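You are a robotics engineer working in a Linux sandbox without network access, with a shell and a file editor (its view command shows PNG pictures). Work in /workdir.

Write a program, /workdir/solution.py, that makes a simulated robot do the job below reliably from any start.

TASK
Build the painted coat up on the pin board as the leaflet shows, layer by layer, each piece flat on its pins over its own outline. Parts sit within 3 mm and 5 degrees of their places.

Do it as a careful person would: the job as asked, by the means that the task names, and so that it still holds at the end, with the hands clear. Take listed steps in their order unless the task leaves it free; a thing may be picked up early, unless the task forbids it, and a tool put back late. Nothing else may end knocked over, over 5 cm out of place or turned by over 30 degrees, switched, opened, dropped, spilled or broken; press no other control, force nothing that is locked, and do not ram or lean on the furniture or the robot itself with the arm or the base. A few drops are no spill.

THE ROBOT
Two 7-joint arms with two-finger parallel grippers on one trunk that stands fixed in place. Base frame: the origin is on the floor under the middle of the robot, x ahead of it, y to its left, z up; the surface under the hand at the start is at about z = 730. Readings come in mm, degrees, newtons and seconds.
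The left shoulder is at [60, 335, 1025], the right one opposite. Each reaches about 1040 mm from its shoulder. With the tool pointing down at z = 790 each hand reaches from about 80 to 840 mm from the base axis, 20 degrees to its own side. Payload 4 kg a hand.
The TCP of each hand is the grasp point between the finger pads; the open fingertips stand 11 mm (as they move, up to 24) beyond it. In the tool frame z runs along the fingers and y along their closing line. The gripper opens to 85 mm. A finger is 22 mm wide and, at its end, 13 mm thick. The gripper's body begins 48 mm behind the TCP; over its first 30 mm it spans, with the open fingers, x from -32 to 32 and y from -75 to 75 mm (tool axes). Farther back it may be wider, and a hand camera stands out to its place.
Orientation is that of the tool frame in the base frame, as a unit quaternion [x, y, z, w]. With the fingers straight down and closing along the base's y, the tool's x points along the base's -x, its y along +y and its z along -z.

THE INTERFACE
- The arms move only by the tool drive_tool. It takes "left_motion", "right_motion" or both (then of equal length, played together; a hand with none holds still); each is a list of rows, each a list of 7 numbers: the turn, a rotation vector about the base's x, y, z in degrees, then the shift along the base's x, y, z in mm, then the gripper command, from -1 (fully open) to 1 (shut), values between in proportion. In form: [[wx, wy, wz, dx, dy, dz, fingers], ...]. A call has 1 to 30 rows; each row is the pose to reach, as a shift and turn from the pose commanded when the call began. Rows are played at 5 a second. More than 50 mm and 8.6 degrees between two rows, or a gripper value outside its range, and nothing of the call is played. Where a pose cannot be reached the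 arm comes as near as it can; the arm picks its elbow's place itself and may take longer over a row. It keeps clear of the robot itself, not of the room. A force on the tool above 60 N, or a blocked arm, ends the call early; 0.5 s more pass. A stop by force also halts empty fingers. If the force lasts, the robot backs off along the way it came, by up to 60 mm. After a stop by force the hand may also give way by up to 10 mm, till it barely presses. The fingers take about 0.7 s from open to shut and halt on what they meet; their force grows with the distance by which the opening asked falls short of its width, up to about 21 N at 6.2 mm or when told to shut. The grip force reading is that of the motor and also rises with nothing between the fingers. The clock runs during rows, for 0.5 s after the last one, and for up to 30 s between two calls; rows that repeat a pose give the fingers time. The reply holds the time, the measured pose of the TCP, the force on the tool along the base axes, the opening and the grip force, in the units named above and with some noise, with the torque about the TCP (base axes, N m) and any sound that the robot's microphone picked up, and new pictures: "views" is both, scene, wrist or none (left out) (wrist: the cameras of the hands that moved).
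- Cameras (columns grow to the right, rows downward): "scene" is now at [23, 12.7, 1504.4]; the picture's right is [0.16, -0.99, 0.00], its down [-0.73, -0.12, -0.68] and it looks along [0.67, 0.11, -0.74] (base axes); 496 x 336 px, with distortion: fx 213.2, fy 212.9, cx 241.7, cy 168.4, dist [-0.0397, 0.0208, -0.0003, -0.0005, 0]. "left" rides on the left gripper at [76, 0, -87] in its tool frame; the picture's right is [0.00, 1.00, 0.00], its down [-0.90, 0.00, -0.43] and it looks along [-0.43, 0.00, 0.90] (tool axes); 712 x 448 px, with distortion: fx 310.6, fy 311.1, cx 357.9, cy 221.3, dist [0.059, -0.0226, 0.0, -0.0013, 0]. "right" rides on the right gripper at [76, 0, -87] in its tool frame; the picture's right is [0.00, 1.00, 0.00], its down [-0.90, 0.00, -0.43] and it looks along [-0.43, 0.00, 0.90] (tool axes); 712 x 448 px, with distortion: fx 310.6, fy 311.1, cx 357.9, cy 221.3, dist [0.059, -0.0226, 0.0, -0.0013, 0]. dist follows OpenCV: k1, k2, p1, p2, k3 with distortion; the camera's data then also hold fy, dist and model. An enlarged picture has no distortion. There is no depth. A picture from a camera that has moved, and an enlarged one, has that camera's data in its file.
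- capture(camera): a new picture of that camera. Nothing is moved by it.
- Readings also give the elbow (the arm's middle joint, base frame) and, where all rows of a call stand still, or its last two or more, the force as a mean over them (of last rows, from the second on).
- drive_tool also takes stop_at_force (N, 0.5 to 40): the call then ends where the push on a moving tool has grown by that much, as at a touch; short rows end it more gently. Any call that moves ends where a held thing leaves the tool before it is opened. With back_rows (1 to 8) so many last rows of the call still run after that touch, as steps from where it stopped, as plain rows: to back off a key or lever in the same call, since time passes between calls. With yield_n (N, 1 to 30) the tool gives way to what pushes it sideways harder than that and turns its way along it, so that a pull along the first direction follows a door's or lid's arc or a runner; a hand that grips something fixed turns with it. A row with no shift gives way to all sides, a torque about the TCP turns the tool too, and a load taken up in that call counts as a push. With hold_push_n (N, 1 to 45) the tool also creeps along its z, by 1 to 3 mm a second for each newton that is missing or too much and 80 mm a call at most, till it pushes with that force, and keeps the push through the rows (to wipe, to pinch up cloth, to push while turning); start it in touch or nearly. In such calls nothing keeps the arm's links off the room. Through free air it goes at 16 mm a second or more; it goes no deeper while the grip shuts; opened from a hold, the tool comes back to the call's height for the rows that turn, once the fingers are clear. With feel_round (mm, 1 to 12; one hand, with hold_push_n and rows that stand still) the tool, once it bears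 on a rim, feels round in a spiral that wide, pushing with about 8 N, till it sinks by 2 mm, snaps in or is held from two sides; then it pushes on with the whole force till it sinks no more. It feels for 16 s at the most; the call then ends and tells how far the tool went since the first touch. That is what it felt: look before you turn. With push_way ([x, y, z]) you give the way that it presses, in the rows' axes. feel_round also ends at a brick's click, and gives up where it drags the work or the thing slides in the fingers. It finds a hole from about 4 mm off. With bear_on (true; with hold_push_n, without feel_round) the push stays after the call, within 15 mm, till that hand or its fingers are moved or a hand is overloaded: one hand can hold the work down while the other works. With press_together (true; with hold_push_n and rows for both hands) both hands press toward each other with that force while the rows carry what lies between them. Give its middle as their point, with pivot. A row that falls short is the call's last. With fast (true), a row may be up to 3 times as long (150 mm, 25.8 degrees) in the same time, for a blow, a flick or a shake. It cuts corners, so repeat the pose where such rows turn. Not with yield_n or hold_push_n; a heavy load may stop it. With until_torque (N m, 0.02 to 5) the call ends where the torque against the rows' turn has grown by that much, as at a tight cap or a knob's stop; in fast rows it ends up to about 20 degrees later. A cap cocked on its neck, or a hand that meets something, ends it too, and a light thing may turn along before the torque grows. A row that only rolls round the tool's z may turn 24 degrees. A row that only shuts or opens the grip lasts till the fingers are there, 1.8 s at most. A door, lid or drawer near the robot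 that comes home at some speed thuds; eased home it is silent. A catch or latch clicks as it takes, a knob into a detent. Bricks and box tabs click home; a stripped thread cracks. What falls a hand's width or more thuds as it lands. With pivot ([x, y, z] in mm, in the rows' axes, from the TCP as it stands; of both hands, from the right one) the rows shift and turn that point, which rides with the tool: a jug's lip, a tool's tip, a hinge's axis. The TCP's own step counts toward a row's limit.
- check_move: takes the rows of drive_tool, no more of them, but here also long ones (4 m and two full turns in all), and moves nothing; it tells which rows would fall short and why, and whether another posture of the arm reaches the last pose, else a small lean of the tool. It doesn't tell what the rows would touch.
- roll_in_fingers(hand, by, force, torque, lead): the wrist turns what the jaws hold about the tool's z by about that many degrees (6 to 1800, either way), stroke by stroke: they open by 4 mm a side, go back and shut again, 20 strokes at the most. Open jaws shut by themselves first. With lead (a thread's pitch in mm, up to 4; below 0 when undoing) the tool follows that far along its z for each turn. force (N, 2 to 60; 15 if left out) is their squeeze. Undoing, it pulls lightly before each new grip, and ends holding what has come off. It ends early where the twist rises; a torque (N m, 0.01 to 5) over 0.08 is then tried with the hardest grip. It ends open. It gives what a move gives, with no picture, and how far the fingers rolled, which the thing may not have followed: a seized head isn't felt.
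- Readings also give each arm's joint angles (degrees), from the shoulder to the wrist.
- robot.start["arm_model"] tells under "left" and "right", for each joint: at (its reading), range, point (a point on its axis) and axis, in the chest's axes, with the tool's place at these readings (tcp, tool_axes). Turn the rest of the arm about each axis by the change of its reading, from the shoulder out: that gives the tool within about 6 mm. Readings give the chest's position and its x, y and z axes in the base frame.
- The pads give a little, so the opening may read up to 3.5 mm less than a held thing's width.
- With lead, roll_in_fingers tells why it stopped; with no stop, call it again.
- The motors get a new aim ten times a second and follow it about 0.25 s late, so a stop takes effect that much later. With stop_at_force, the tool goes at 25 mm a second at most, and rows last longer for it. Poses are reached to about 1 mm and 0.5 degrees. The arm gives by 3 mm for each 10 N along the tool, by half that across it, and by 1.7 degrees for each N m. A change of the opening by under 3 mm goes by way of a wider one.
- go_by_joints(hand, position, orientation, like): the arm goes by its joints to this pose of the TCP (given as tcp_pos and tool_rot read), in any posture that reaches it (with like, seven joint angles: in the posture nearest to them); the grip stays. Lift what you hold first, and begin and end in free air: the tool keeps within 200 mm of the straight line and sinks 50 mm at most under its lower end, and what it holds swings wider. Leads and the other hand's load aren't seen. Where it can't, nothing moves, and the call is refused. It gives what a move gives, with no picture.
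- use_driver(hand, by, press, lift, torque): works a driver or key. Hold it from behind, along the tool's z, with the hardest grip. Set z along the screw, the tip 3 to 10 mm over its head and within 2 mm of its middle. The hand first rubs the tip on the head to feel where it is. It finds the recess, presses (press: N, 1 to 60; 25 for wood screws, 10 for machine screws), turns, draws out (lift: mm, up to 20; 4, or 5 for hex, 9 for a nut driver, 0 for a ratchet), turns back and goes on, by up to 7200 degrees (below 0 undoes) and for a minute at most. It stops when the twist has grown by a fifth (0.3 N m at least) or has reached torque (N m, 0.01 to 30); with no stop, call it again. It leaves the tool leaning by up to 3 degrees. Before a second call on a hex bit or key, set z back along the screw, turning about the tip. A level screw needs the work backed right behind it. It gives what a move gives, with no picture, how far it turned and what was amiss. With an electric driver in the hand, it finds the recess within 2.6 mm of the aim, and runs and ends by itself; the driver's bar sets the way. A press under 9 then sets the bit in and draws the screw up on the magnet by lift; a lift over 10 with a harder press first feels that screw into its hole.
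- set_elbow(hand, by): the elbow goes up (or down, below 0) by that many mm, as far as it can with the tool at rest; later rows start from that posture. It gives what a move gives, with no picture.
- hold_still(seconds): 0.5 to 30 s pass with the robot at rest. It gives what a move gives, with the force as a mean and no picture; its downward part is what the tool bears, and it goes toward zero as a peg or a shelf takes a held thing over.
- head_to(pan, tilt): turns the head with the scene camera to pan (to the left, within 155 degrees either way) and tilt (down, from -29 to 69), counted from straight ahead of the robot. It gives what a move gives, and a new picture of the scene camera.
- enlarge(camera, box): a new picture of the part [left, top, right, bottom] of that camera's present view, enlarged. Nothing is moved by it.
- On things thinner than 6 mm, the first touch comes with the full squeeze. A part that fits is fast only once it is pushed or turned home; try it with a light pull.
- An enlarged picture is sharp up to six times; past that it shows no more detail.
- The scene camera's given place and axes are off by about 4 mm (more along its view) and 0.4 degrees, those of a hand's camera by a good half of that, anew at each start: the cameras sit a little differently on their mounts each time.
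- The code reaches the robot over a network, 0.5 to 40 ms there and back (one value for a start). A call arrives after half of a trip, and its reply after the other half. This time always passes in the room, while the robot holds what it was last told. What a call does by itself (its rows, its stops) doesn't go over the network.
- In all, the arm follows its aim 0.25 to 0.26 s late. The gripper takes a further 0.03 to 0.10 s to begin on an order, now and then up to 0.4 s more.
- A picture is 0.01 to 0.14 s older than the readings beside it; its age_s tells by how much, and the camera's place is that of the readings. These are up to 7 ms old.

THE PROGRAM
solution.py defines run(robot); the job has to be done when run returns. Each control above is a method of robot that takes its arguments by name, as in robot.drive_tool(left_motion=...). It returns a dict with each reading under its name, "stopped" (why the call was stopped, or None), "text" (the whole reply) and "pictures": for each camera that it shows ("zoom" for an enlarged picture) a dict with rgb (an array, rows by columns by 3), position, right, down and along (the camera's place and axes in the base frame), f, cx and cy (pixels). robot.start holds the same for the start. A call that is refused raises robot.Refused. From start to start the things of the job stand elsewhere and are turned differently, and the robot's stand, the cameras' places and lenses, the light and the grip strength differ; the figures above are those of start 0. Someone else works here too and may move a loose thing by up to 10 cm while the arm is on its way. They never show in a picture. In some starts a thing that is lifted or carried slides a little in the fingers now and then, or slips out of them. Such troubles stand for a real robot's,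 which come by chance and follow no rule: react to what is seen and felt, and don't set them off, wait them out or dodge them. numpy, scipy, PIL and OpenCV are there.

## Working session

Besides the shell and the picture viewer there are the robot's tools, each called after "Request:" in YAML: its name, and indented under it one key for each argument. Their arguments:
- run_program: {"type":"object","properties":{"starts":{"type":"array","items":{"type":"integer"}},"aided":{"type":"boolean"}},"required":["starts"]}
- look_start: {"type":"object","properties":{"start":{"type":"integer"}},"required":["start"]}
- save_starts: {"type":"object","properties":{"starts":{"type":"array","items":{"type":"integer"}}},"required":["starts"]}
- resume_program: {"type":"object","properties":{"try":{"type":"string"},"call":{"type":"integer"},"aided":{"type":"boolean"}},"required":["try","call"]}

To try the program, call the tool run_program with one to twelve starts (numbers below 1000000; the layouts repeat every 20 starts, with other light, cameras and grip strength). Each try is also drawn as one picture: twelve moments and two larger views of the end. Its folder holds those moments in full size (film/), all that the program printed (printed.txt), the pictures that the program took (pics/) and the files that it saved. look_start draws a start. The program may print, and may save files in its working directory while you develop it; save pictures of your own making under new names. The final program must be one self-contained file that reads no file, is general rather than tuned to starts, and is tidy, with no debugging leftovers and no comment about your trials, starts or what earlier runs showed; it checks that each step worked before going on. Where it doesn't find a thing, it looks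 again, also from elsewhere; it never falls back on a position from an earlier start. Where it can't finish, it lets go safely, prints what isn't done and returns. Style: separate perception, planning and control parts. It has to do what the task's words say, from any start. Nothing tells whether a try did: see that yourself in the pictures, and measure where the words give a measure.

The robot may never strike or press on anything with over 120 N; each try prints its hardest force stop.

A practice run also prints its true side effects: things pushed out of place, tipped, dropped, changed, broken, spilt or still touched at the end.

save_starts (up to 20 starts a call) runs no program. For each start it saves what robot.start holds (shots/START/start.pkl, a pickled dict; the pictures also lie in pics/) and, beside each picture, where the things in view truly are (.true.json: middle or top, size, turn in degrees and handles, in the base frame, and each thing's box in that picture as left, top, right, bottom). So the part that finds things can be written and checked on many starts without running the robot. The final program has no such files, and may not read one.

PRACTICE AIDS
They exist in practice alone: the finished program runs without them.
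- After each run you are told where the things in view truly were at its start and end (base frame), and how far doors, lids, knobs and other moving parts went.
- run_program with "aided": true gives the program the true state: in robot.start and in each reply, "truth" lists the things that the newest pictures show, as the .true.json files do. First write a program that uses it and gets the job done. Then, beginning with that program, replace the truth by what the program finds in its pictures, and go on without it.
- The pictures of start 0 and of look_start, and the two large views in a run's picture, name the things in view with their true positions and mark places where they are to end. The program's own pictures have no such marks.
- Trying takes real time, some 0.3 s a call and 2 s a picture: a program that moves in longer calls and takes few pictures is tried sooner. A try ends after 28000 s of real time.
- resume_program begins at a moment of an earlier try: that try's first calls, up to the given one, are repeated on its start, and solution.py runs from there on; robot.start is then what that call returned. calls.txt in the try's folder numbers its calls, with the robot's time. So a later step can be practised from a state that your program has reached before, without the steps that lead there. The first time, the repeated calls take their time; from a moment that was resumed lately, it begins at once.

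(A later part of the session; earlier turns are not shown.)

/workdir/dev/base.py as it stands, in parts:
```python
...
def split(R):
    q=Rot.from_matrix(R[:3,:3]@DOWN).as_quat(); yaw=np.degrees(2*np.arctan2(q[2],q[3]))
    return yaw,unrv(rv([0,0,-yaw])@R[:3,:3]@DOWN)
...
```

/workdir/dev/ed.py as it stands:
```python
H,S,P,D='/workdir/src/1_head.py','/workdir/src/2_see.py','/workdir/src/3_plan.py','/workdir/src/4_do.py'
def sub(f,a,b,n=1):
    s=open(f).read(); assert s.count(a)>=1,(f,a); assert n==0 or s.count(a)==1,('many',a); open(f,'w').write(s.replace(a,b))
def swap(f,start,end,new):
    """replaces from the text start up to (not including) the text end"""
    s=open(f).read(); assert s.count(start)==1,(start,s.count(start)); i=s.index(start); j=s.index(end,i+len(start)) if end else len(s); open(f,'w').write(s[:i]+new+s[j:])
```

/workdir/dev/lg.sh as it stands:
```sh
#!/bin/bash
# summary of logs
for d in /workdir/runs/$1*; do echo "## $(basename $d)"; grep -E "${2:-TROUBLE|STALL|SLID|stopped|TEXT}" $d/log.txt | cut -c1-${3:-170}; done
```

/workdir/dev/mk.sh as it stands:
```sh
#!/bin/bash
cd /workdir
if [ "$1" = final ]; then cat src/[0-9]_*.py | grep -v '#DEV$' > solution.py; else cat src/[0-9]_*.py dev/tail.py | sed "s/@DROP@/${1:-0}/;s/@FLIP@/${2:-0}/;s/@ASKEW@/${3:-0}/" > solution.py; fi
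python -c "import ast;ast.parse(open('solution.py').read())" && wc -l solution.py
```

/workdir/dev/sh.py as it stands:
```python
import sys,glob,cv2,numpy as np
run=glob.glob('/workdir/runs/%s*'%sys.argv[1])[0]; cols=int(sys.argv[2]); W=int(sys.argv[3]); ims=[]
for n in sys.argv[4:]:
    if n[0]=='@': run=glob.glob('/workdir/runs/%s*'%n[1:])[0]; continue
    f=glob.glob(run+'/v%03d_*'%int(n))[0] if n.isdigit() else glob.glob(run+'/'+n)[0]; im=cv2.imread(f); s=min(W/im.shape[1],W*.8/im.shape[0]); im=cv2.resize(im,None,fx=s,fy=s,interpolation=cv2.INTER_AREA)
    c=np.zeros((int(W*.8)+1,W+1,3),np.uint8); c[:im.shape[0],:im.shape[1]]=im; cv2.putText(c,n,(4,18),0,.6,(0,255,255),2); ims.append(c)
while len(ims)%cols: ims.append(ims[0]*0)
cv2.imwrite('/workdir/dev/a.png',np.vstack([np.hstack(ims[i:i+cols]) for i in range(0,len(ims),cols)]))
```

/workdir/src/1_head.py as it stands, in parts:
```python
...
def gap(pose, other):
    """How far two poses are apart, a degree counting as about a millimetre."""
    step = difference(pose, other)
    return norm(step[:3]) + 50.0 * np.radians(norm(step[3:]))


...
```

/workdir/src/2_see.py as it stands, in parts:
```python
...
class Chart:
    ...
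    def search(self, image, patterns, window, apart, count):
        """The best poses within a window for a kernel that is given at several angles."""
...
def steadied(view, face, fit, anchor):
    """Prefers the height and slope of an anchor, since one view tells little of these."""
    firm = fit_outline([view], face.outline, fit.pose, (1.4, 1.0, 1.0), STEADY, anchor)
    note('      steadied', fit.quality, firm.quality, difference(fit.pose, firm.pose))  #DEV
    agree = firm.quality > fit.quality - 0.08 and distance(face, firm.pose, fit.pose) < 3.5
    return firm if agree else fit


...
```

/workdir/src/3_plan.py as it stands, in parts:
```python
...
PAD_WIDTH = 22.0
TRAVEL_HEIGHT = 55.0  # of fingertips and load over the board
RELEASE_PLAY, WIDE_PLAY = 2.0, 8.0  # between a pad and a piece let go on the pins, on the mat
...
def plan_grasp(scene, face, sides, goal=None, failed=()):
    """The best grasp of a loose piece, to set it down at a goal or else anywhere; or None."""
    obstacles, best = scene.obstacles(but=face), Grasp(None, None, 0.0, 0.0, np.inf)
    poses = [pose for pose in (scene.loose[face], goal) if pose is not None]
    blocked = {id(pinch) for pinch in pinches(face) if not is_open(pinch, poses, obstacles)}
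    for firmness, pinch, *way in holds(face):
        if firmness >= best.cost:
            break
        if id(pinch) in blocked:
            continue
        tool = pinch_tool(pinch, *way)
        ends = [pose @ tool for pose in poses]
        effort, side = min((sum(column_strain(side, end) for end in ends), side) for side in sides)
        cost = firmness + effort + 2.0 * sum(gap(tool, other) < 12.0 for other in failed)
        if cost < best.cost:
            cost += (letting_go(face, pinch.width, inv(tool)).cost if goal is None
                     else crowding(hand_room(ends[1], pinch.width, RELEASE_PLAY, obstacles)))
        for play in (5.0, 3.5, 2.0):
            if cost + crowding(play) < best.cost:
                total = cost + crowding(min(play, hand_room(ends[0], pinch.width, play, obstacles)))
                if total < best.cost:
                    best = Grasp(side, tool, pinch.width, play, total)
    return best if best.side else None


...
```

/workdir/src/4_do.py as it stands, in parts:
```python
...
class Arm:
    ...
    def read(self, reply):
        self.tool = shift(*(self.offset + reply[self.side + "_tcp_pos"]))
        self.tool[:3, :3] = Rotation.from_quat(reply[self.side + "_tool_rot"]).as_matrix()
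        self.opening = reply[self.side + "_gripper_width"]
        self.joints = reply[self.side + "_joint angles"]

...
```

```bash
cd /workdir; dev/lg.sh 036 "TROUBLE|STALL|FORGOT|untangled|drag|lay_down|pressed" 120; awk '/===== belt 0/,/===== belt ties 0/' runs/036_start69/log.txt | grep -vE "probe|steadied|hue|marks|sink" | cut -c1-190
```

```text
## 036_start58
[192]    STALL collar 0 11.0 9.3
[209]    FORGOT brown skirt panel False
[330]    STALL belt ties 0 11.0 13.67
## 036_start60
## 036_start61
[77] TROUBLE right sleeve it slipped out of the fingers 
[251] TROUBLE belt it slipped out of the fingers 
[271]    STALL belt 0 11.0 13.97
[296] TROUBLE belt ties it slipped out of the fingers 
## 036_start62
[176]    STALL collar 0 11.0 9.69
[211]    STALL chestnut skirt panel 0 11.0 9.57
## 036_start63
[143]    STALL bodice 0 11.0 9.29
[175]    STALL collar 0 11.0 11.17
## 036_start64
[179]    STALL collar 0 11.0 9.43
[233] TROUBLE brown skirt panel it slipped out of the fingers 
## 036_start65
[155] TROUBLE collar it slipped out of the fingers 
## 036_start66
## 036_start67
[173] TROUBLE collar the fingers missed it 
[253] TROUBLE brown skirt panel it slipped out of the fingers 
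[342]    STALL belt ties 0 11.0 14.06
## 036_start68
## 036_start69
[72] TROUBLE right sleeve it slipped out of the fingers 
[276]    STALL brown skirt panel 0 11.0 8.5
[302] TROUBLE belt it slipped out of the fingers 
[328]    STALL belt 0 11.0 13.4
[347]    STALL belt 1 11.0 14.33
[367]    STALL belt 2 11.0 13.45
[390]    STALL belt 3 11.0 13.06
[403] TROUBLE belt it would not go on its pins 
[404] lay_down [365.9  -45.34 736.9 ] [402.93  40.96 763.1  229.13  -3.42   2.71] slant 15.0 drop 9.25
[431]    STALL belt 0 11.0 9.51
[457] TROUBLE belt ties it slipped out of the fingers 
## 036_start78
[180]    STALL collar 0 11.0 10.83
[197]    FORGOT brown skirt panel False
[285] ===== belt 0
[289] look_over {'belt': 0.7, 'belt ties': 0.62}
[290]    measure #69 belt q 1.00 seen 1.00 [ 352.55 -264.55  745.9 ] tilt 0.0
[290] grasp right 46.7 5.0 3.33 [303.03  13.96 762.42 222.13  -8.05   8.9 ] [542.63  50.06 801.42 131.59   8.98   7.97]
[292]    measure #70 belt q 0.99 seen 1.00 [ 353.06 -265.26  745.9 ] tilt 0.0
[297]    settle [-0.02 -0.21 -0.48 -0.09  0.12 -0.02] 4
[298]    at grasp [ 0.48  0.39  1.02 -0.04  0.02 -0.01] 56.6
[299]    gripped 46.7 46.4
[300]    in_hand #71 belt q 0.93 seen 0.77 [ 353.34 -265.46  745.91] tilt 0.0 [ 0.28 -0.2   0.01 -0.01  0.   -0.12] 46.4 
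[302] stopped stopped in row 14 (right hand): the held thing left the tool; the commanded pose is now th [-0.5, 0.8, 0.0] [408.4  81.1 832. ]
[302] TROUBLE belt it slipped out of the fingers 
[302] ===== belt 1
[305] look_over {'belt': 0.72}
[306]    measure #72 belt q 0.99 seen 1.00 [412.79 -23.25 745.9 ] tilt 0.0
[306] grasp right 14.15 5.0 2.4 [466.73  40.39 764.9  249.12 -11.21   4.28] [533.01  49.62 803.9  223.52  -8.26   8.7 ]
[308]    measure #73 belt q 1.00 seen 1.00 [413.86 -23.51 745.9 ] tilt 0.0
[312]    settle [-0.24 -0.02 -0.09 -0.32  0.02  0.03] 3
[313]    at grasp [-0.34  0.18  0.11  0.19 -0.05  0.06] 24.0
[314]    gripped 14.15 13.9
[315]    in_hand #74 belt q 0.92 seen 0.63 [414.05 -23.82 745.92] tilt 0.1 [ 0.18 -0.31  0.02 -0.04 -0.01  1.23] 13.9 
[318]    in_hand #75 belt q 0.82 seen 0.63 [407.3   82.29 812.94] tilt 0.0 [ 0.25  0.35  0.01 -0.    0.   -0.04] 13.9 
[319]    board #76  q 0.96 seen 0.25 [380.53  80.02 748.86] tilt 0.0 [-0.16 -0.55 -0.04  0.    0.01 -0.06]
[322]    in_hand #77 belt q 0.81 seen 0.62 [405.12  83.72 803.4 ] tilt 2.3 [ 0.05  3.77  4.78  2.34  0.12 -0.35] 13.9 SLID
[323]    board #78  q 0.97 seen 0.21 [380.8   80.02 748.88] tilt 0.0 [ 0.27  0.01 -0.03  0.    0.01 -0.02]
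[327]    settle [-0.37  0.32  0.13  0.09 -0.4   0.34] 4
[327]    ready 11.0 0.51
[328]    STALL belt 0 11.0 13.4
[340]    in_hand #79 belt q 0.67 seen 0.63 [406.22  82.61 799.62] tilt 0.8 [-0.18  2.85  1.95 -0.78  0.24  0.73] 13.9 SLID
[341]    board #80  q 0.95 seen 0.18 [380.35  78.36 748.91] tilt 0.0 [-0.45 -1.66  0.01  0.01  0.   -0.33]
[346]    settle [-0.71  0.79 -0.74  0.2   0.1   0.08] 4
[346]    ready 11.0 1.18
[347]    STALL belt 1 11.0 14.33
[361]    in_hand #81 belt q 0.63 seen 0.59 [404.24  83.55 805.57] tilt 6.6 [0.72 4.32 5.95 6.29 0.11 0.79] 13.9 SLID
[362]    board #82  q 0.97 seen 0.18 [380.34  77.98 748.92] tilt 0.0 [-0.01 -0.39  0.02 -0.    0.01 -0.16]
[366]    settle [-0.08 -0.44 -0.26  0.05  0.07  0.02] 4
[366]    ready 11.0 0.44
[367]    STALL belt 2 11.0 13.45
[383]    in_hand #83 belt q 0.60 seen 0.57 [405.76  76.72 800.79] tilt 1.0 [ 0.04  1.11  0.7  -0.63  0.6   2.28] 13.9 SLID
[384]    board #84  q 0.99 seen 0.13 [380.45  78.32 748.89] tilt 0.0 [ 0.11  0.34 -0.01  0.01  0.01 -0.04]
[389]    settle [ 0.46 -0.42  0.08 -0.07 -0.03 -0.  ] 4
[389]    ready 11.0 0.65
[390]    STALL belt 3 11.0 13.06
[403] TROUBLE belt it would not go on its pins 
[403] ===== belt 2
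[404] lay_down [365.9  -45.34 736.9 ] [402.93  40.96 763.1  229.13  -3.42   2.71] slant 15.0 drop 9.25
[406] stopped stopped in row 17 (right hand): the force on the tool changed by as much as was asked; the [0.5, 0.2, 0.2] [362.9 -70.6 764.9]
[411] look_over {'belt': 0.78}
[412]    measure #85 belt q 1.00 seen 1.00 [363.76 -53.74 745.9 ] tilt 0.0
[412] grasp right 46.7 5.0 1.51 [414.65  42.75 760.61 137.16  -0.     0.  ] [539.01  50.09 799.61 130.95   0.     0.  ]
[414]    measure #86 belt q 1.00 seen 1.00 [362.99 -53.74 745.9 ] tilt 0.0
[417]    settle [-0.48 -0.23 -0.39 -0.11  0.12 -0.09] 2
[418]    at grasp [ 0.22  1.57 -0.29 -0.11  0.   -0.09] 56.9
[419]    gripped 46.7 46.4
[420]    in_hand #87 belt q 0.99 seen 0.77 [362.99 -55.56 745.9 ] tilt 0.0 [-0.   -1.82  0.01  0.    0.01  0.4 ] 46.4 
[423]    in_hand #88 belt q 0.78 seen 0.76 [407.    81.64 812.  ] tilt 0.3 [-0.33  0.53 -0.01 -0.   -0.    0.13] 46.4 
[424]    board #89  q 0.97 seen 0.25 [380.05  78.47 748.83] tilt 0.0 [-0.39  0.16 -0.07  0.    0.01  0.04]
[427]    in_hand #90 belt q 0.90 seen 0.77 [403.66  78.53 799.  ] tilt 0.3 [ 0.1  -0.64  0.01  0.01  0.01  0.08] 46.4 
[428]    board #91  q 0.98 seen 0.25 [380.3   78.14 748.88] tilt 0.0 [ 0.25 -0.33 -0.02 -0.    0.    0.02]
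[429]    settle [-0.03 -0.34 -0.11 -0.12 -0.13 -0.35] 1
[429]    ready 11.0 0.4
[431]    STALL belt 0 11.0 9.51
[435]    DOWN belt 0 [-0.34 -0.52 -0.29  0.21  0.   -0.11]
[439]    board #92  q 0.96 seen 0.27 [380.38  78.25 748.82] tilt 0.0 [ 0.08  0.1  -0.08 -0.    0.   -0.07]
[440]       pinned belt 0.97 1.0 [-0.36  0.07  0.54 -0.11  0.42 -0.14] free 0.99 [-0.48  0.03  0.32 -0.74  0.68 -0.24]
[440]       pinned belt 0.97 1.0 [-0.36  0.07  0.54 -0.11  0.42 -0.14] free 0.99 [-0.48  0.03  0.32 -0.74  0.68 -0.24]
[440]    placed #93 belt q 0.97 seen 1.00 [-0.47 24.72 36.54] tilt 0.4 [-0.36  0.07  0.54 -0.11  0.42 -0.14] 0.85
[440] ===== belt ties 0
```

```bash
cd /workdir/dev && python sh.py 036_start69 3 530 74 75 77 79 81 83; cd ..; grep -h -A14 -E "grasp (left|right) 1[0-9]\." runs/0{18,33,35,36}*/log.txt | grep -E "grasp (l|r)|in_hand|STALL|TROUBLE" | cut -c1-150 | head -50
```

```text
[274] grasp right 14.15 5.0 2.4 [649.62  12.83 765.21 263.52   0.   -12.  ] [609.57  35.69 804.22 237.2    0.   -12.  ]
[282]    in_hand #69 belt q 0.74 seen 0.65 [ 692.33 -178.58  813.12] tilt 0.0 [-0.23  0.81  0.01 -0.01 -0.    0.77] 13.9 
[284]    in_hand #70 belt q 0.72 seen 0.65 [557.47  30.18 813.1 ] tilt 0.2 [ 0.01  0.19  0.01 -0.01 -0.   -0.07] 13.9 
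[288]    in_hand #72 belt q 0.74 seen 0.65 [555.2   28.71 800.31] tilt 0.2 [ 0.23 -0.07  0.    0.   -0.   -0.13] 13.9 
[289] grasp right 14.15 5.0 2.4 [501.19  40.88 764.88 232.15  -0.    -0.  ] [444.    27.17 803.88 245.91   0.    -0.  ]
[298]    in_hand #73 belt q 0.65 seen 0.63 [440.54   4.3  813.69] tilt 7.2 [ 0.59 -0.64 -0.24 -6.19  3.52  0.46] 13.7 SLID
[300]    in_hand #74 belt q 0.88 seen 0.63 [ 453.28 -119.22  812.7 ] tilt 7.4 [-0.57  1.03  1.4   6.48 -3.27  0.24] 13.7 SLID
[304]    in_hand #76 belt q 0.83 seen 0.63 [ 454.81 -119.52  798.58] tilt 0.0 [ 0.05  0.04  0.02 -0.01 -0.   -0.13] 13.7 
[271] grasp right 14.15 5.0 2.51 [574.46   5.87 759.35 136.74   6.8  -15.93] [531.2   41.7  803.85  51.81   0.    -0.  ]
[278]    in_hand #69 belt q 0.64 seen 0.48 [ 615.4  -267.2   816.19] tilt 12.9 [  -0.43    0.22   -3.39  -43.61  -10.18 -173.75] 14.1 SLID
[279] TROUBLE belt it slipped out of the fingers
[260] grasp right 14.15 5.0 2.62 [574.77   5.89 760.1  136.91   5.46  16.96] [529.31  41.78 804.47  51.22   0.    -0.  ]
[268]    in_hand #70 belt q 0.86 seen 0.39 [ 615.16 -267.21  745.25] tilt 17.2 [-1.49 -0.38  0.03  0.04  0.05  0.57] 13.6 
[271]    in_hand #71 belt q 0.63 seen 0.41 [453.11  29.27 811.8 ] tilt 0.2 [ 0.52 -0.9   0.42  0.08 -0.13  0.28] 13.6 
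[275]    in_hand #73 belt q 0.60 seen 0.41 [453.92  31.15 799.7 ] tilt 2.4 [-0.13  0.55 -0.32  2.26  0.29 -0.26] 13.6 SLID
[277] grasp right 13.8 5.0 3.56 [315.52   6.77 763.59 102.53  50.6   11.73] [551.62  36.18 801.58 233.89 -42.01  30.64]
[297] grasp left 46.7 5.0 1.51 [482.17 -18.86 760.68 228.96   0.     0.  ] [569.68 -38.46 799.69 220.03  -0.     0.  ]
[255] grasp right 14.15 5.0 2.41 [479.19  -3.13 764.5  148.36  -0.     0.  ] [538.23  34.31 803.5   58.79   0.    -0.  ]
[261]    in_hand #72 belt q 0.84 seen 0.40 [ 527.66 -354.14  745.75] tilt 0.0 [-0.78 -0.34  0.    0.    0.    0.71] 14.0 
[264]    in_hand #73 belt q 0.81 seen 0.39 [505.3  -20.03 814.89] tilt 1.1 [ 0.18 -1.98  2.37 -1.45 -0.    0.09] 14.0 SLID
[268]    in_hand #75 belt q 0.73 seen 0.40 [505.   -18.68 798.43] tilt 0.3 [ 0.21 -0.08 -0.   -0.   -0.   -0.05] 14.0 
[250] grasp right 14.15 5.0 2.53 [573.7    5.88 759.45 136.62   5.87  15.66] [529.45  41.88 803.86  51.16   0.    -0.  ]
[261]    in_hand #70 belt q 0.90 seen 0.42 [ 614.9  -266.94  744.77] tilt 17.1 [-0.79 -0.28  0.01  0.02  0.02  1.16] 14.1 
[264]    in_hand #71 belt q 0.75 seen 0.38 [453.01  28.56 813.86] tilt 0.3 [ 0.05 -2.7   0.21  0.18 -0.26  0.25] 13.6 
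[268]    in_hand #73 belt q 0.62 seen 0.35 [453.67  30.88 798.54] tilt 0.3 [-0.21  0.3  -0.02  0.   -0.01  0.03] 13.6 
[306] grasp right 14.15 5.0 2.4 [466.73  40.39 764.9  249.12 -11.21   4.28] [533.01  49.62 803.9  223.52  -8.26   8.7 ]
[315]    in_hand #74 belt q 0.92 seen 0.63 [414.05 -23.82 745.92] tilt 0.1 [ 0.18 -0.31  0.02 -0.04 -0.01  1.23] 13.9 
[318]    in_hand #75 belt q 0.82 seen 0.63 [407.3   82.29 812.94] tilt 0.0 [ 0.25  0.35  0.01 -0.    0.   -0.04] 13.9 
[322]    in_hand #77 belt q 0.81 seen 0.62 [405.12  83.72 803.4 ] tilt 2.3 [ 0.05  3.77  4.78  2.34  0.12 -0.35] 13.9 SLID
```

View /workdir/dev/a.png

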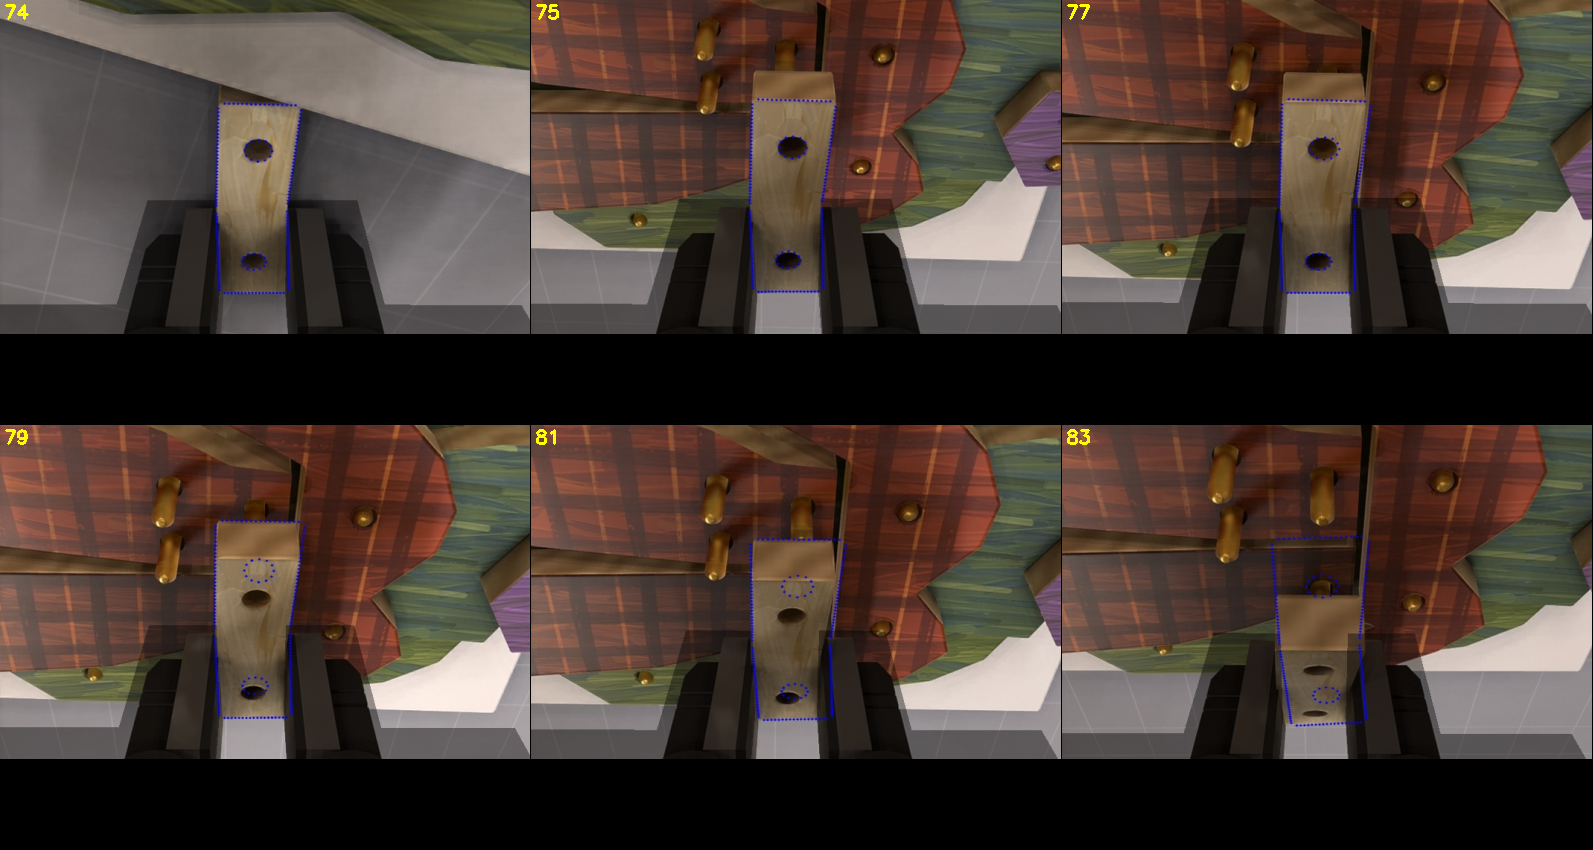

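```bash
cd /workdir && cat > dev/t52.py <<'EOF'
import glob,re,collections
T=collections.defaultdict(lambda:[0,0,0,0])
for f in sorted(glob.glob('/workdir/runs/0[1-3]*/log.txt')):
    if int(f.split('/')[-2][:3])<18: continue
    L=open(f).read().split('\n'); key=None
    for i,l in enumerate(L):
        m=re.search(r'\] grasp (left|right) ([\d.]+)',l)
        if m: w=float(m[2]); key=None; seen=set()
        m=re.search(r'in_hand #\d+ (.*?) q ',l)
        if m and key is None: key=(m[1],int(w//8*8))
        if 'ready' in l and key and 'r' not in seen: T[key][0]+=1; seen.add('r')
        if 'STALL' in l and key and 's' not in seen: T[key][1]+=1; seen.add('s')
        if 'STALL' in l and key and re.search(r' [123] \d+\.0 ',l) and 't' not in seen: T[key][2]+=1; seen.add('t')
        if 'would not go' in l and key: T[key][3]+=1
for k in sorted(T): print(k,T[k])
EOF
python dev/t52.py; grep -h -B1 "SLID" runs/0{33,35,36}*/log.txt | grep -v "^--" | paste - - | sed -E 's/ +/ /g; s/seen [0-9.]+ \[[^]]*\]//' | cut -c1-210
```

```text
('belt', 8) [16, 4, 1, 1]
('belt', 40) [31, 1, 0, 0]
('belt ties', 8) [1, 0, 0, 0]
('belt ties', 24) [38, 5, 0, 0]
('bodice', 32) [20, 0, 0, 0]
('bodice', 48) [33, 6, 0, 0]
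('brown skirt panel', 32) [48, 1, 0, 0]
('chestnut skirt panel', 32) [47, 2, 0, 0]
('collar', 16) [3, 0, 0, 0]
('collar', 24) [45, 16, 0, 0]
('left sleeve', 40) [57, 0, 0, 0]
('right sleeve', 40) [54, 1, 0, 0]
('underlayer', 40) [55, 2, 0, 0]
('underlayer', 48) [1, 0, 0, 0]
[337] steadied 0.9 0.79 [-0.4 -0.01 0.16 -0.09 2.16 0.05]	[337] in_hand #82 belt ties q 0.90  tilt 2.1 [ 1.2 0.11 0.14 -0.09 2.16 -0.15] 25.8 SLID
[74] steadied 0.79 0.58 [ 0.47 0.41 -2.03 -0.06 2.74 0.55]	[74] in_hand #13 right sleeve q 0.79  tilt 2.6 [-5.03 -0.46 -2.02 -0.05 2.8 0.6 ] 44.7 SLID
[101] steadied 0.75 0.59 [ 0.12 0.03 -0.01 0.21 -0.24 -0.04]	[101] in_hand #22 underlayer q 0.75  tilt 0.4 [-0.35 -0.33 -0.01 0.21 -0.25 0.13] 44.8 SLID
[105] steadied 0.75 0.55 [-0.06 0.09 -0.23 -0.04 -0.05 -0.06]	[105] in_hand #24 underlayer q 0.75  tilt 0.3 [-0.09 0.3 -0.23 -0.04 -0.04 0.01] 44.8 SLID
[113] steadied 0.75 0.57 [-0.02 0. -0. 0.13 0.02 -0.01]	[113] in_hand #22 underlayer q 0.75  tilt 0.1 [ 0.16 0.68 -0.04 0.15 0.08 0.05] 44.7 SLID
[50] steadied 0.88 0.78 [-0.46 0.04 -0.08 0.08 -0.68 -0. ]	[50] in_hand #6 left sleeve q 0.88  tilt 1.1 [-0.34 0.03 -0.12 0.1 -0.71 -0.06] 44.0 SLID
[275] steadied 0.6 0.49 [ 0.02 0.27 -0.32 2.26 0.29 -0.18]	[275] in_hand #73 belt q 0.60  tilt 2.4 [-0.13 0.55 -0.32 2.26 0.29 -0.26] 13.6 SLID
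[322] steadied 0.57 0.48 [-0.8 0.17 -0.81 -0.25 -5.5 -0.41]	[322] in_hand #83 belt ties q 0.57  tilt 5.5 [-2.8 -0.34 -0.84 -0.26 -5.48 -0.08] 25.2 SLID
[326] steadied 0.72 0.62 [ 1.74 -0.04 -0.85 0.08 4.72 0.15]	[326] in_hand #85 belt ties q 0.72  tilt 4.8 [-0.19 0.09 -0.85 0.08 4.73 0.29] 25.2 SLID
[56] steadied 0.88 0.19 [ 1.06 -0.39 -5.02 0. 3.75 -0.1 ]	[56] in_hand #7 left sleeve q 0.88  tilt 4.2 [-2.92 -0.61 -5.06 -0.02 3.86 -0.35] 43.9 SLID
[125] steadied 0.75 0.52 [ 0.06 0.03 -0.16 -0.28 -0.03 -0.03]	[125] in_hand #28 underlayer q 0.75  tilt 0.3 [ 0.51 -0.66 -0.18 -0.28 -0.04 -0.05] 44.7 SLID
[129] steadied 0.75 0.55 [ 0.09 -0.03 -0.21 0.11 -0.07 -0. ]	[129] in_hand #30 underlayer q 0.75  tilt 0.2 [-0.2 0.15 -0.24 0.12 -0.03 -0.02] 44.7 SLID
[158] steadied 0.89 0.59 [ 0.91 1.46 2. 3.08 -2.55 -1.99]	[158] in_hand #37 bodice q 0.89  tilt 4.0 [ 0.07 -0.09 1.98 3.04 -2.65 1.07] 49.7 SLID
[204] steadied 0.8 0.68 [-0.23 0.04 -0.7 -0.11 -1.22 -0.01]	[204] in_hand #52 chestnut skirt panel q 0.80  tilt 1.3 [-3.02 0.51 -0.7 -0.12 -1.28 0.06] 36.6 SLID
[236] steadied 0.75 0.24 [ 0.77 -0.61 -4.18 -0.5 4.41 -0.38]	[236] in_hand #61 brown skirt panel q 0.75  tilt 4.4 [-2.23 -0.26 -4.18 -0.49 4.4 0.1 ] 34.0 SLID
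[240] steadied 0.75 0.54 [-0.18 -0. 0.18 0.14 -0.02 0.01]	[240] in_hand #63 brown skirt panel q 0.75  tilt 0.3 [-0.16 0.3 0.18 0.15 -0.06 -0.01] 34.0 SLID
[46] steadied 0.87 0.74 [-0.59 0.14 -0.19 0.04 -0.7 -0.19]	[46] in_hand #6 left sleeve q 0.87  tilt 0.6 [-0.51 -0.05 -0.21 0.04 -0.74 -0.01] 43.9 SLID
[107] steadied 0.75 0.54 [-0.07 0.11 -0.41 0.1 -0.28 -0.09]	[107] in_hand #22 underlayer q 0.75  tilt 0.3 [-0.13 -0.38 -0.39 0.09 -0.3 0.23] 45.3 SLID
[111] steadied 0.75 0.54 [-0.08 0.07 -0.31 0.35 -0.15 -0.04]	[111] in_hand #24 underlayer q 0.75  tilt 0.2 [-0.11 0.29 -0.32 0.35 -0.15 -0.22] 44.7 SLID
[75] steadied 0.87 0.76 [-0.99 -0.09 -0.96 -0.02 0.02 0.16]	[75] in_hand #13 right sleeve q 0.87  tilt 0.2 [-0.67 0.37 -1.03 -0.03 -0.02 0.02] 45.5 SLID
[364] steadied 0.7 0.74 [-2.25 0. 1.78 -0.08 -2.69 -0.14]	[364] in_hand #87 belt ties q 0.70  tilt 2.7 [-2.27 0.25 1.78 -0.08 -2.69 -0.06] 25.4 SLID
[327] steadied 0.66 0.72 [-2.36 0.02 2.07 -0.03 -1.77 -0.04]	[327] in_hand #79 belt ties q 0.66  tilt 1.9 [-2.24 -0.11 2.06 -0.03 -1.76 0.15] 25.4 SLID
[105] steadied 0.75 0.59 [ 0.14 0.07 -0.06 0.01 -0.39 -0.06]	[105] in_hand #22 underlayer q 0.75  tilt 0.5 [-0.03 0.15 -0.05 0.01 -0.4 -0.07] 45.3 SLID
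[109] steadied 0.75 0.55 [ 0.24 0.04 -0.04 0.24 -0.5 -0.06]	[109] in_hand #24 underlayer q 0.75  tilt 0.5 [ 0.61 -0.13 -0.06 0.24 -0.5 0.18] 45.3 SLID
[75] steadied 0.89 0.19 [ -1.47 -0.1 -13.96 0.03 -0.35 -1.37]	[75] in_hand #15 right sleeve q 0.89  tilt 0.4 [ -1.13 -0.32 -13.95 0.03 -0.32 0.88] 43.9 SLID
[264] steadied 0.81 0.78 [ 0.13 -1.87 2.37 -1.45 -0.01 -0.14]	[264] in_hand #73 belt q 0.81  tilt 1.1 [ 0.18 -1.98 2.37 -1.45 -0. 0.09] 14.0 SLID
[103] steadied 0.75 0.5 [ 0.09 -0.04 -0.49 0.05 -0.23 -0.01]	[103] in_hand #22 underlayer q 0.75  tilt 0.3 [ 1.1 0.4 -0.5 0.06 -0.21 0.09] 44.9 SLID
[107] steadied 0.75 0.54 [-0.08 0.03 -0.11 -0.16 -0.09 -0.01]	[107] in_hand #24 underlayer q 0.75  tilt 0.4 [-0.21 -0.39 -0.13 -0.16 -0.06 -0.05] 44.9 SLID
[247] steadied 0.77 0.68 [ 2.33 0.18 -0.22 -0.21 1.41 0.2 ]	[247] in_hand #62 brown skirt panel q 0.77  tilt 1.7 [ 0.42 -0.4 -0.25 -0.22 1.42 -0.08] 33.8 SLID
[40] steadied 0.95 0.86 [ 0.02 -0.13 0.6 0.81 0.09 -0.09]	[40] in_hand #3 left sleeve q 0.95  tilt 4.9 [0.04 0.32 0.62 0.9 0.13 0.88] 44.6 SLID
[43] steadied 0.84 0.5 [-0.09 0.64 -3.63 0.09 3.88 0.94]	[43] in_hand #4 left sleeve q 0.84  tilt 4.0 [-3.88 -0.38 -3.61 0.02 3.93 -0.57] 44.1 SLID
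[40] steadied 0.86 0.66 [ 0.54 0.56 0.31 -1.06 0.46 -0.01]	[40] in_hand #3 left sleeve q 0.86  tilt 1.3 [-0.07 -0.14 0.3 -1.14 0.52 1.07] 44.2 SLID
[102] steadied 0.75 0.47 [ 0.07 0.04 0.13 -0.01 0.22 -0.06]	[102] in_hand #22 underlayer q 0.75  tilt 0.5 [-0.49 0.27 0.09 0. 0.31 0.13] 44.5 SLID
[106] steadied 0.75 0.51 [ 0.19 -0.01 -0.39 0.23 -0.1 -0.05]	[106] in_hand #24 underlayer q 0.75  tilt 0.3 [ 0.06 -0.05 -0.41 0.25 -0.05 -0.08] 44.5 SLID
[109] steadied 0.75 0.57 [ 0.03 0.08 -0.1 -0.31 -0.13 -0.06]	[109] in_hand #23 underlayer q 0.75  tilt 0.5 [-0.26 -0.12 -0.09 -0.31 -0.15 -0.04] 44.3 SLID
[113] steadied 0.75 0.57 [ 0.21 0.02 0.42 -0.41 -0.04 -0.02]	[113] in_hand #25 underlayer q 0.75  tilt 0.4 [ 0.03 0.11 0.43 -0.4 -0.04 0.02] 44.3 SLID
[144] steadied 0.91 0.81 [ 0.4 0.1 -0.97 -1.65 -1.39 -0.51]	[144] in_hand #32 bodice q 0.91  tilt 1.8 [-1.38 1.57 -0.94 -1.66 -1.38 0.08] 39.3 SLID
[269] steadied 0.92 0.62 [-0.14 0.05 -2.54 -0.14 2.12 0.13]	[269] in_hand #64 brown skirt panel q 0.92  tilt 1.7 [-0.05 0.23 -2.61 -0.14 2.11 0.19] 34.0 SLID
[335] steadied 0.76 0.82 [-2.39 0.04 1.56 0.34 -1.74 0.04]	[335] in_hand #82 belt ties q 0.76  tilt 1.8 [-1.69 -0.25 1.57 0.34 -1.75 0.14] 25.3 SLID
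[339] steadied 0.66 0.67 [-0.88 -0.15 2.23 0.04 2.59 0.31]	[339] in_hand #84 belt ties q 0.66  tilt 2.7 [-1.1 -0.11 2.23 0.04 2.59 0.42] 25.3 SLID
[41] steadied 0.96 0.86 [ 0.01 -0.22 0.38 0.69 0.39 -0.14]	[41] in_hand #3 left sleeve q 0.96  tilt 6.3 [-0.63 0.43 0.38 0.79 0.42 0.99] 44.4 SLID
[203] steadied 0.96 0.87 [ 0.1 -0.12 0.53 0.1 0.05 0.02]	[203] in_hand #48 chestnut skirt panel q 0.96  tilt 0.2 [ 0.12 -0.32 0.59 0.16 0.12 -0.13] 36.7 SLID
[238] steadied 0.75 0.5 [-0.52 -0.03 0.35 0.08 0.42 -0.07]	[238] in_hand #58 brown skirt panel q 0.75  tilt 0.7 [-0.65 0.09 0.34 0.08 0.44 0.17] 34.0 SLID
[242] steadied 0.75 0.52 [ 0.06 -0.01 -0.09 0.38 0.02 -0.02]	[242] in_hand #60 brown skirt panel q 0.75  tilt 0.3 [ 0.2 -0.11 -0.1 0.38 0.02 0.02] 34.0 SLID
[43] steadied 0.91 0.42 [-0.92 0.43 -3.86 -0.16 4.08 1.09]	[43] in_hand #4 left sleeve q 0.91  tilt 4.1 [-2.87 -0.42 -3.84 -0.2 4.04 0.37] 44.3 SLID
[322] steadied 0.81 0.71 [ 0.17 4.17 4.78 2.35 0.12 -0.35]	[322] in_hand #77 belt q 0.81  tilt 2.3 [ 0.05 3.77 4.78 2.34 0.12 -0.35] 13.9 SLID
[340] steadied 0.67 0.5 [-0.13 2.26 3.43 -0.79 0.23 -0.62]	[340] in_hand #79 belt q 0.67  tilt 0.8 [-0.18 2.85 1.95 -0.78 0.24 0.73] 13.9 SLID
[361] steadied 0.63 0.5 [0.65 6.26 5.94 6.29 0.09 1.24]	[361] in_hand #81 belt q 0.63  tilt 6.6 [0.72 4.32 5.95 6.29 0.11 0.79] 13.9 SLID
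[383] steadied 0.6 0.5 [-0.39 0.23 0.44 -0.63 0.58 -1.35]	[383] in_hand #83 belt q 0.60  tilt 1.0 [ 0.04 1.11 0.7 -0.63 0.6 2.28] 13.9 SLID
[491] steadied 0.76 0.8 [-2.64 0.14 1.48 -0.06 -2.2 0.09]	[491] in_hand #105 belt ties q 0.76  tilt 2.3 [-2.08 0.61 1.48 -0.06 -2.21 -0.02] 25.6 SLID
[138] steadied 0.95 0.74 [ 0.22 0.07 0.46 -0.9 0.66 0.42]	[138] in_hand #31 bodice q 0.95  tilt 0.8 [ 0.24 -0.46 0.45 -0.84 0.64 0.18] 49.9 SLID
[244] steadied 0.94 0.82 [-1.47 -0.17 1.01 0.12 -2.1 -0.14]	[244] in_hand #59 brown skirt panel q 0.94  tilt 2.4 [-1.47 -0.88 0.93 0.22 -2.11 -0.25] 34.0 SLID
[315] steadied 0.7 0.75 [-2.23 0.05 1.31 0.05 -2.96 -0.03]	[315] in_hand #80 belt ties q 0.70  tilt 2.9 [-2.13 0.14 1.31 0.05 -2.95 -0.02] 25.3 SLID
```

```bash
cd /workdir && cat > dev/e36.py <<'EOF'
from ed import *
sub(S, '''    return firm if agree else fit
''', '''    return firm if agree or firm.quality >= fit.quality else fit
''')
sub(P, '''        cost = firmness + effort + 2.0 * sum(gap(tool, other) < 12.0 for other in failed)
''', '''        cost = firmness + effort + 2.0 * sum(gap(tool, other) < 12.0 for other in failed)
        cost += 3.0 * (goal is not None and pinch.width < NARROW)
''')
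sub(P, '''TRAVEL_HEIGHT = 55.0''', '''NARROW = 20.0  # fingers that stand closer hide too much of a piece for it to be aimed well
TRAVEL_HEIGHT = 55.0''')
EOF
cd dev && python e36.py && cd .. && dev/mk.sh && cd dev && sed -n 1,40p p20.py
```

```text
2348 solution.py
from ld import *
import json
def scene_of(s):
    T={}
    for f in sorted(glob.glob('/workdir/shots/%d/pics/*.true.json'%s)):
        J=json.load(open(f)); J=J if isinstance(J,list) else J.get('things',J)
        for t in J: T[t['name']]=t
    sc=Scene(); b=T['pin board']['centre']; m=T['coat work mat']['centre']
    sc.board=shift(b[0],b[1],750)@turn(z=-90); sc.mat=shift(m[0],m[1],738)@turn(z=-90)
    l=T.get('coat leaflet',dict(centre=[m[0]+300,m[1],863],yaw=-90)); sc.leaflet=shift(*l['centre'])@turn(z=l['yaw'])@turn(x=63)@shift(y=-148)
    sc.loose={TN[n]:tpose(t) for n,t in T.items() if n in TN}
    return sc
if __name__=='__main__':
  for s in sorted(int(d.split('/')[-1]) for d in glob.glob('/workdir/shots/*'))[int(sys.argv[1])::int(sys.argv[2])]:
    sc=scene_of(s); out=[]; t=time.time()
    for p in PIECES:
        if p in sc.loose:
            side=handier_side(sc.loose[p][:3,3],sc.board[:3,3])
            g=plan_grasp(sc,p,[side],sc.place(p)) or plan_grasp(sc,p,SHOULDERS,sc.place(p))
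            ob=sc.obstacles(but=p)
            out.append('%4.1f/%3.1f/%3.1f'%(g.cost,min(hand_room(sc.loose[p]@g.tool,g.width,g.play,ob),9),min(9,hand_room(sc.place(p)@g.tool,g.width,2.0,ob))) if g else '    NONE    ')
            del sc.loose[p]
        else: out.append('     -      ')
        sc.built.append(p)
    print(s,' '.join(out),round(time.time()-t),flush=True)
```

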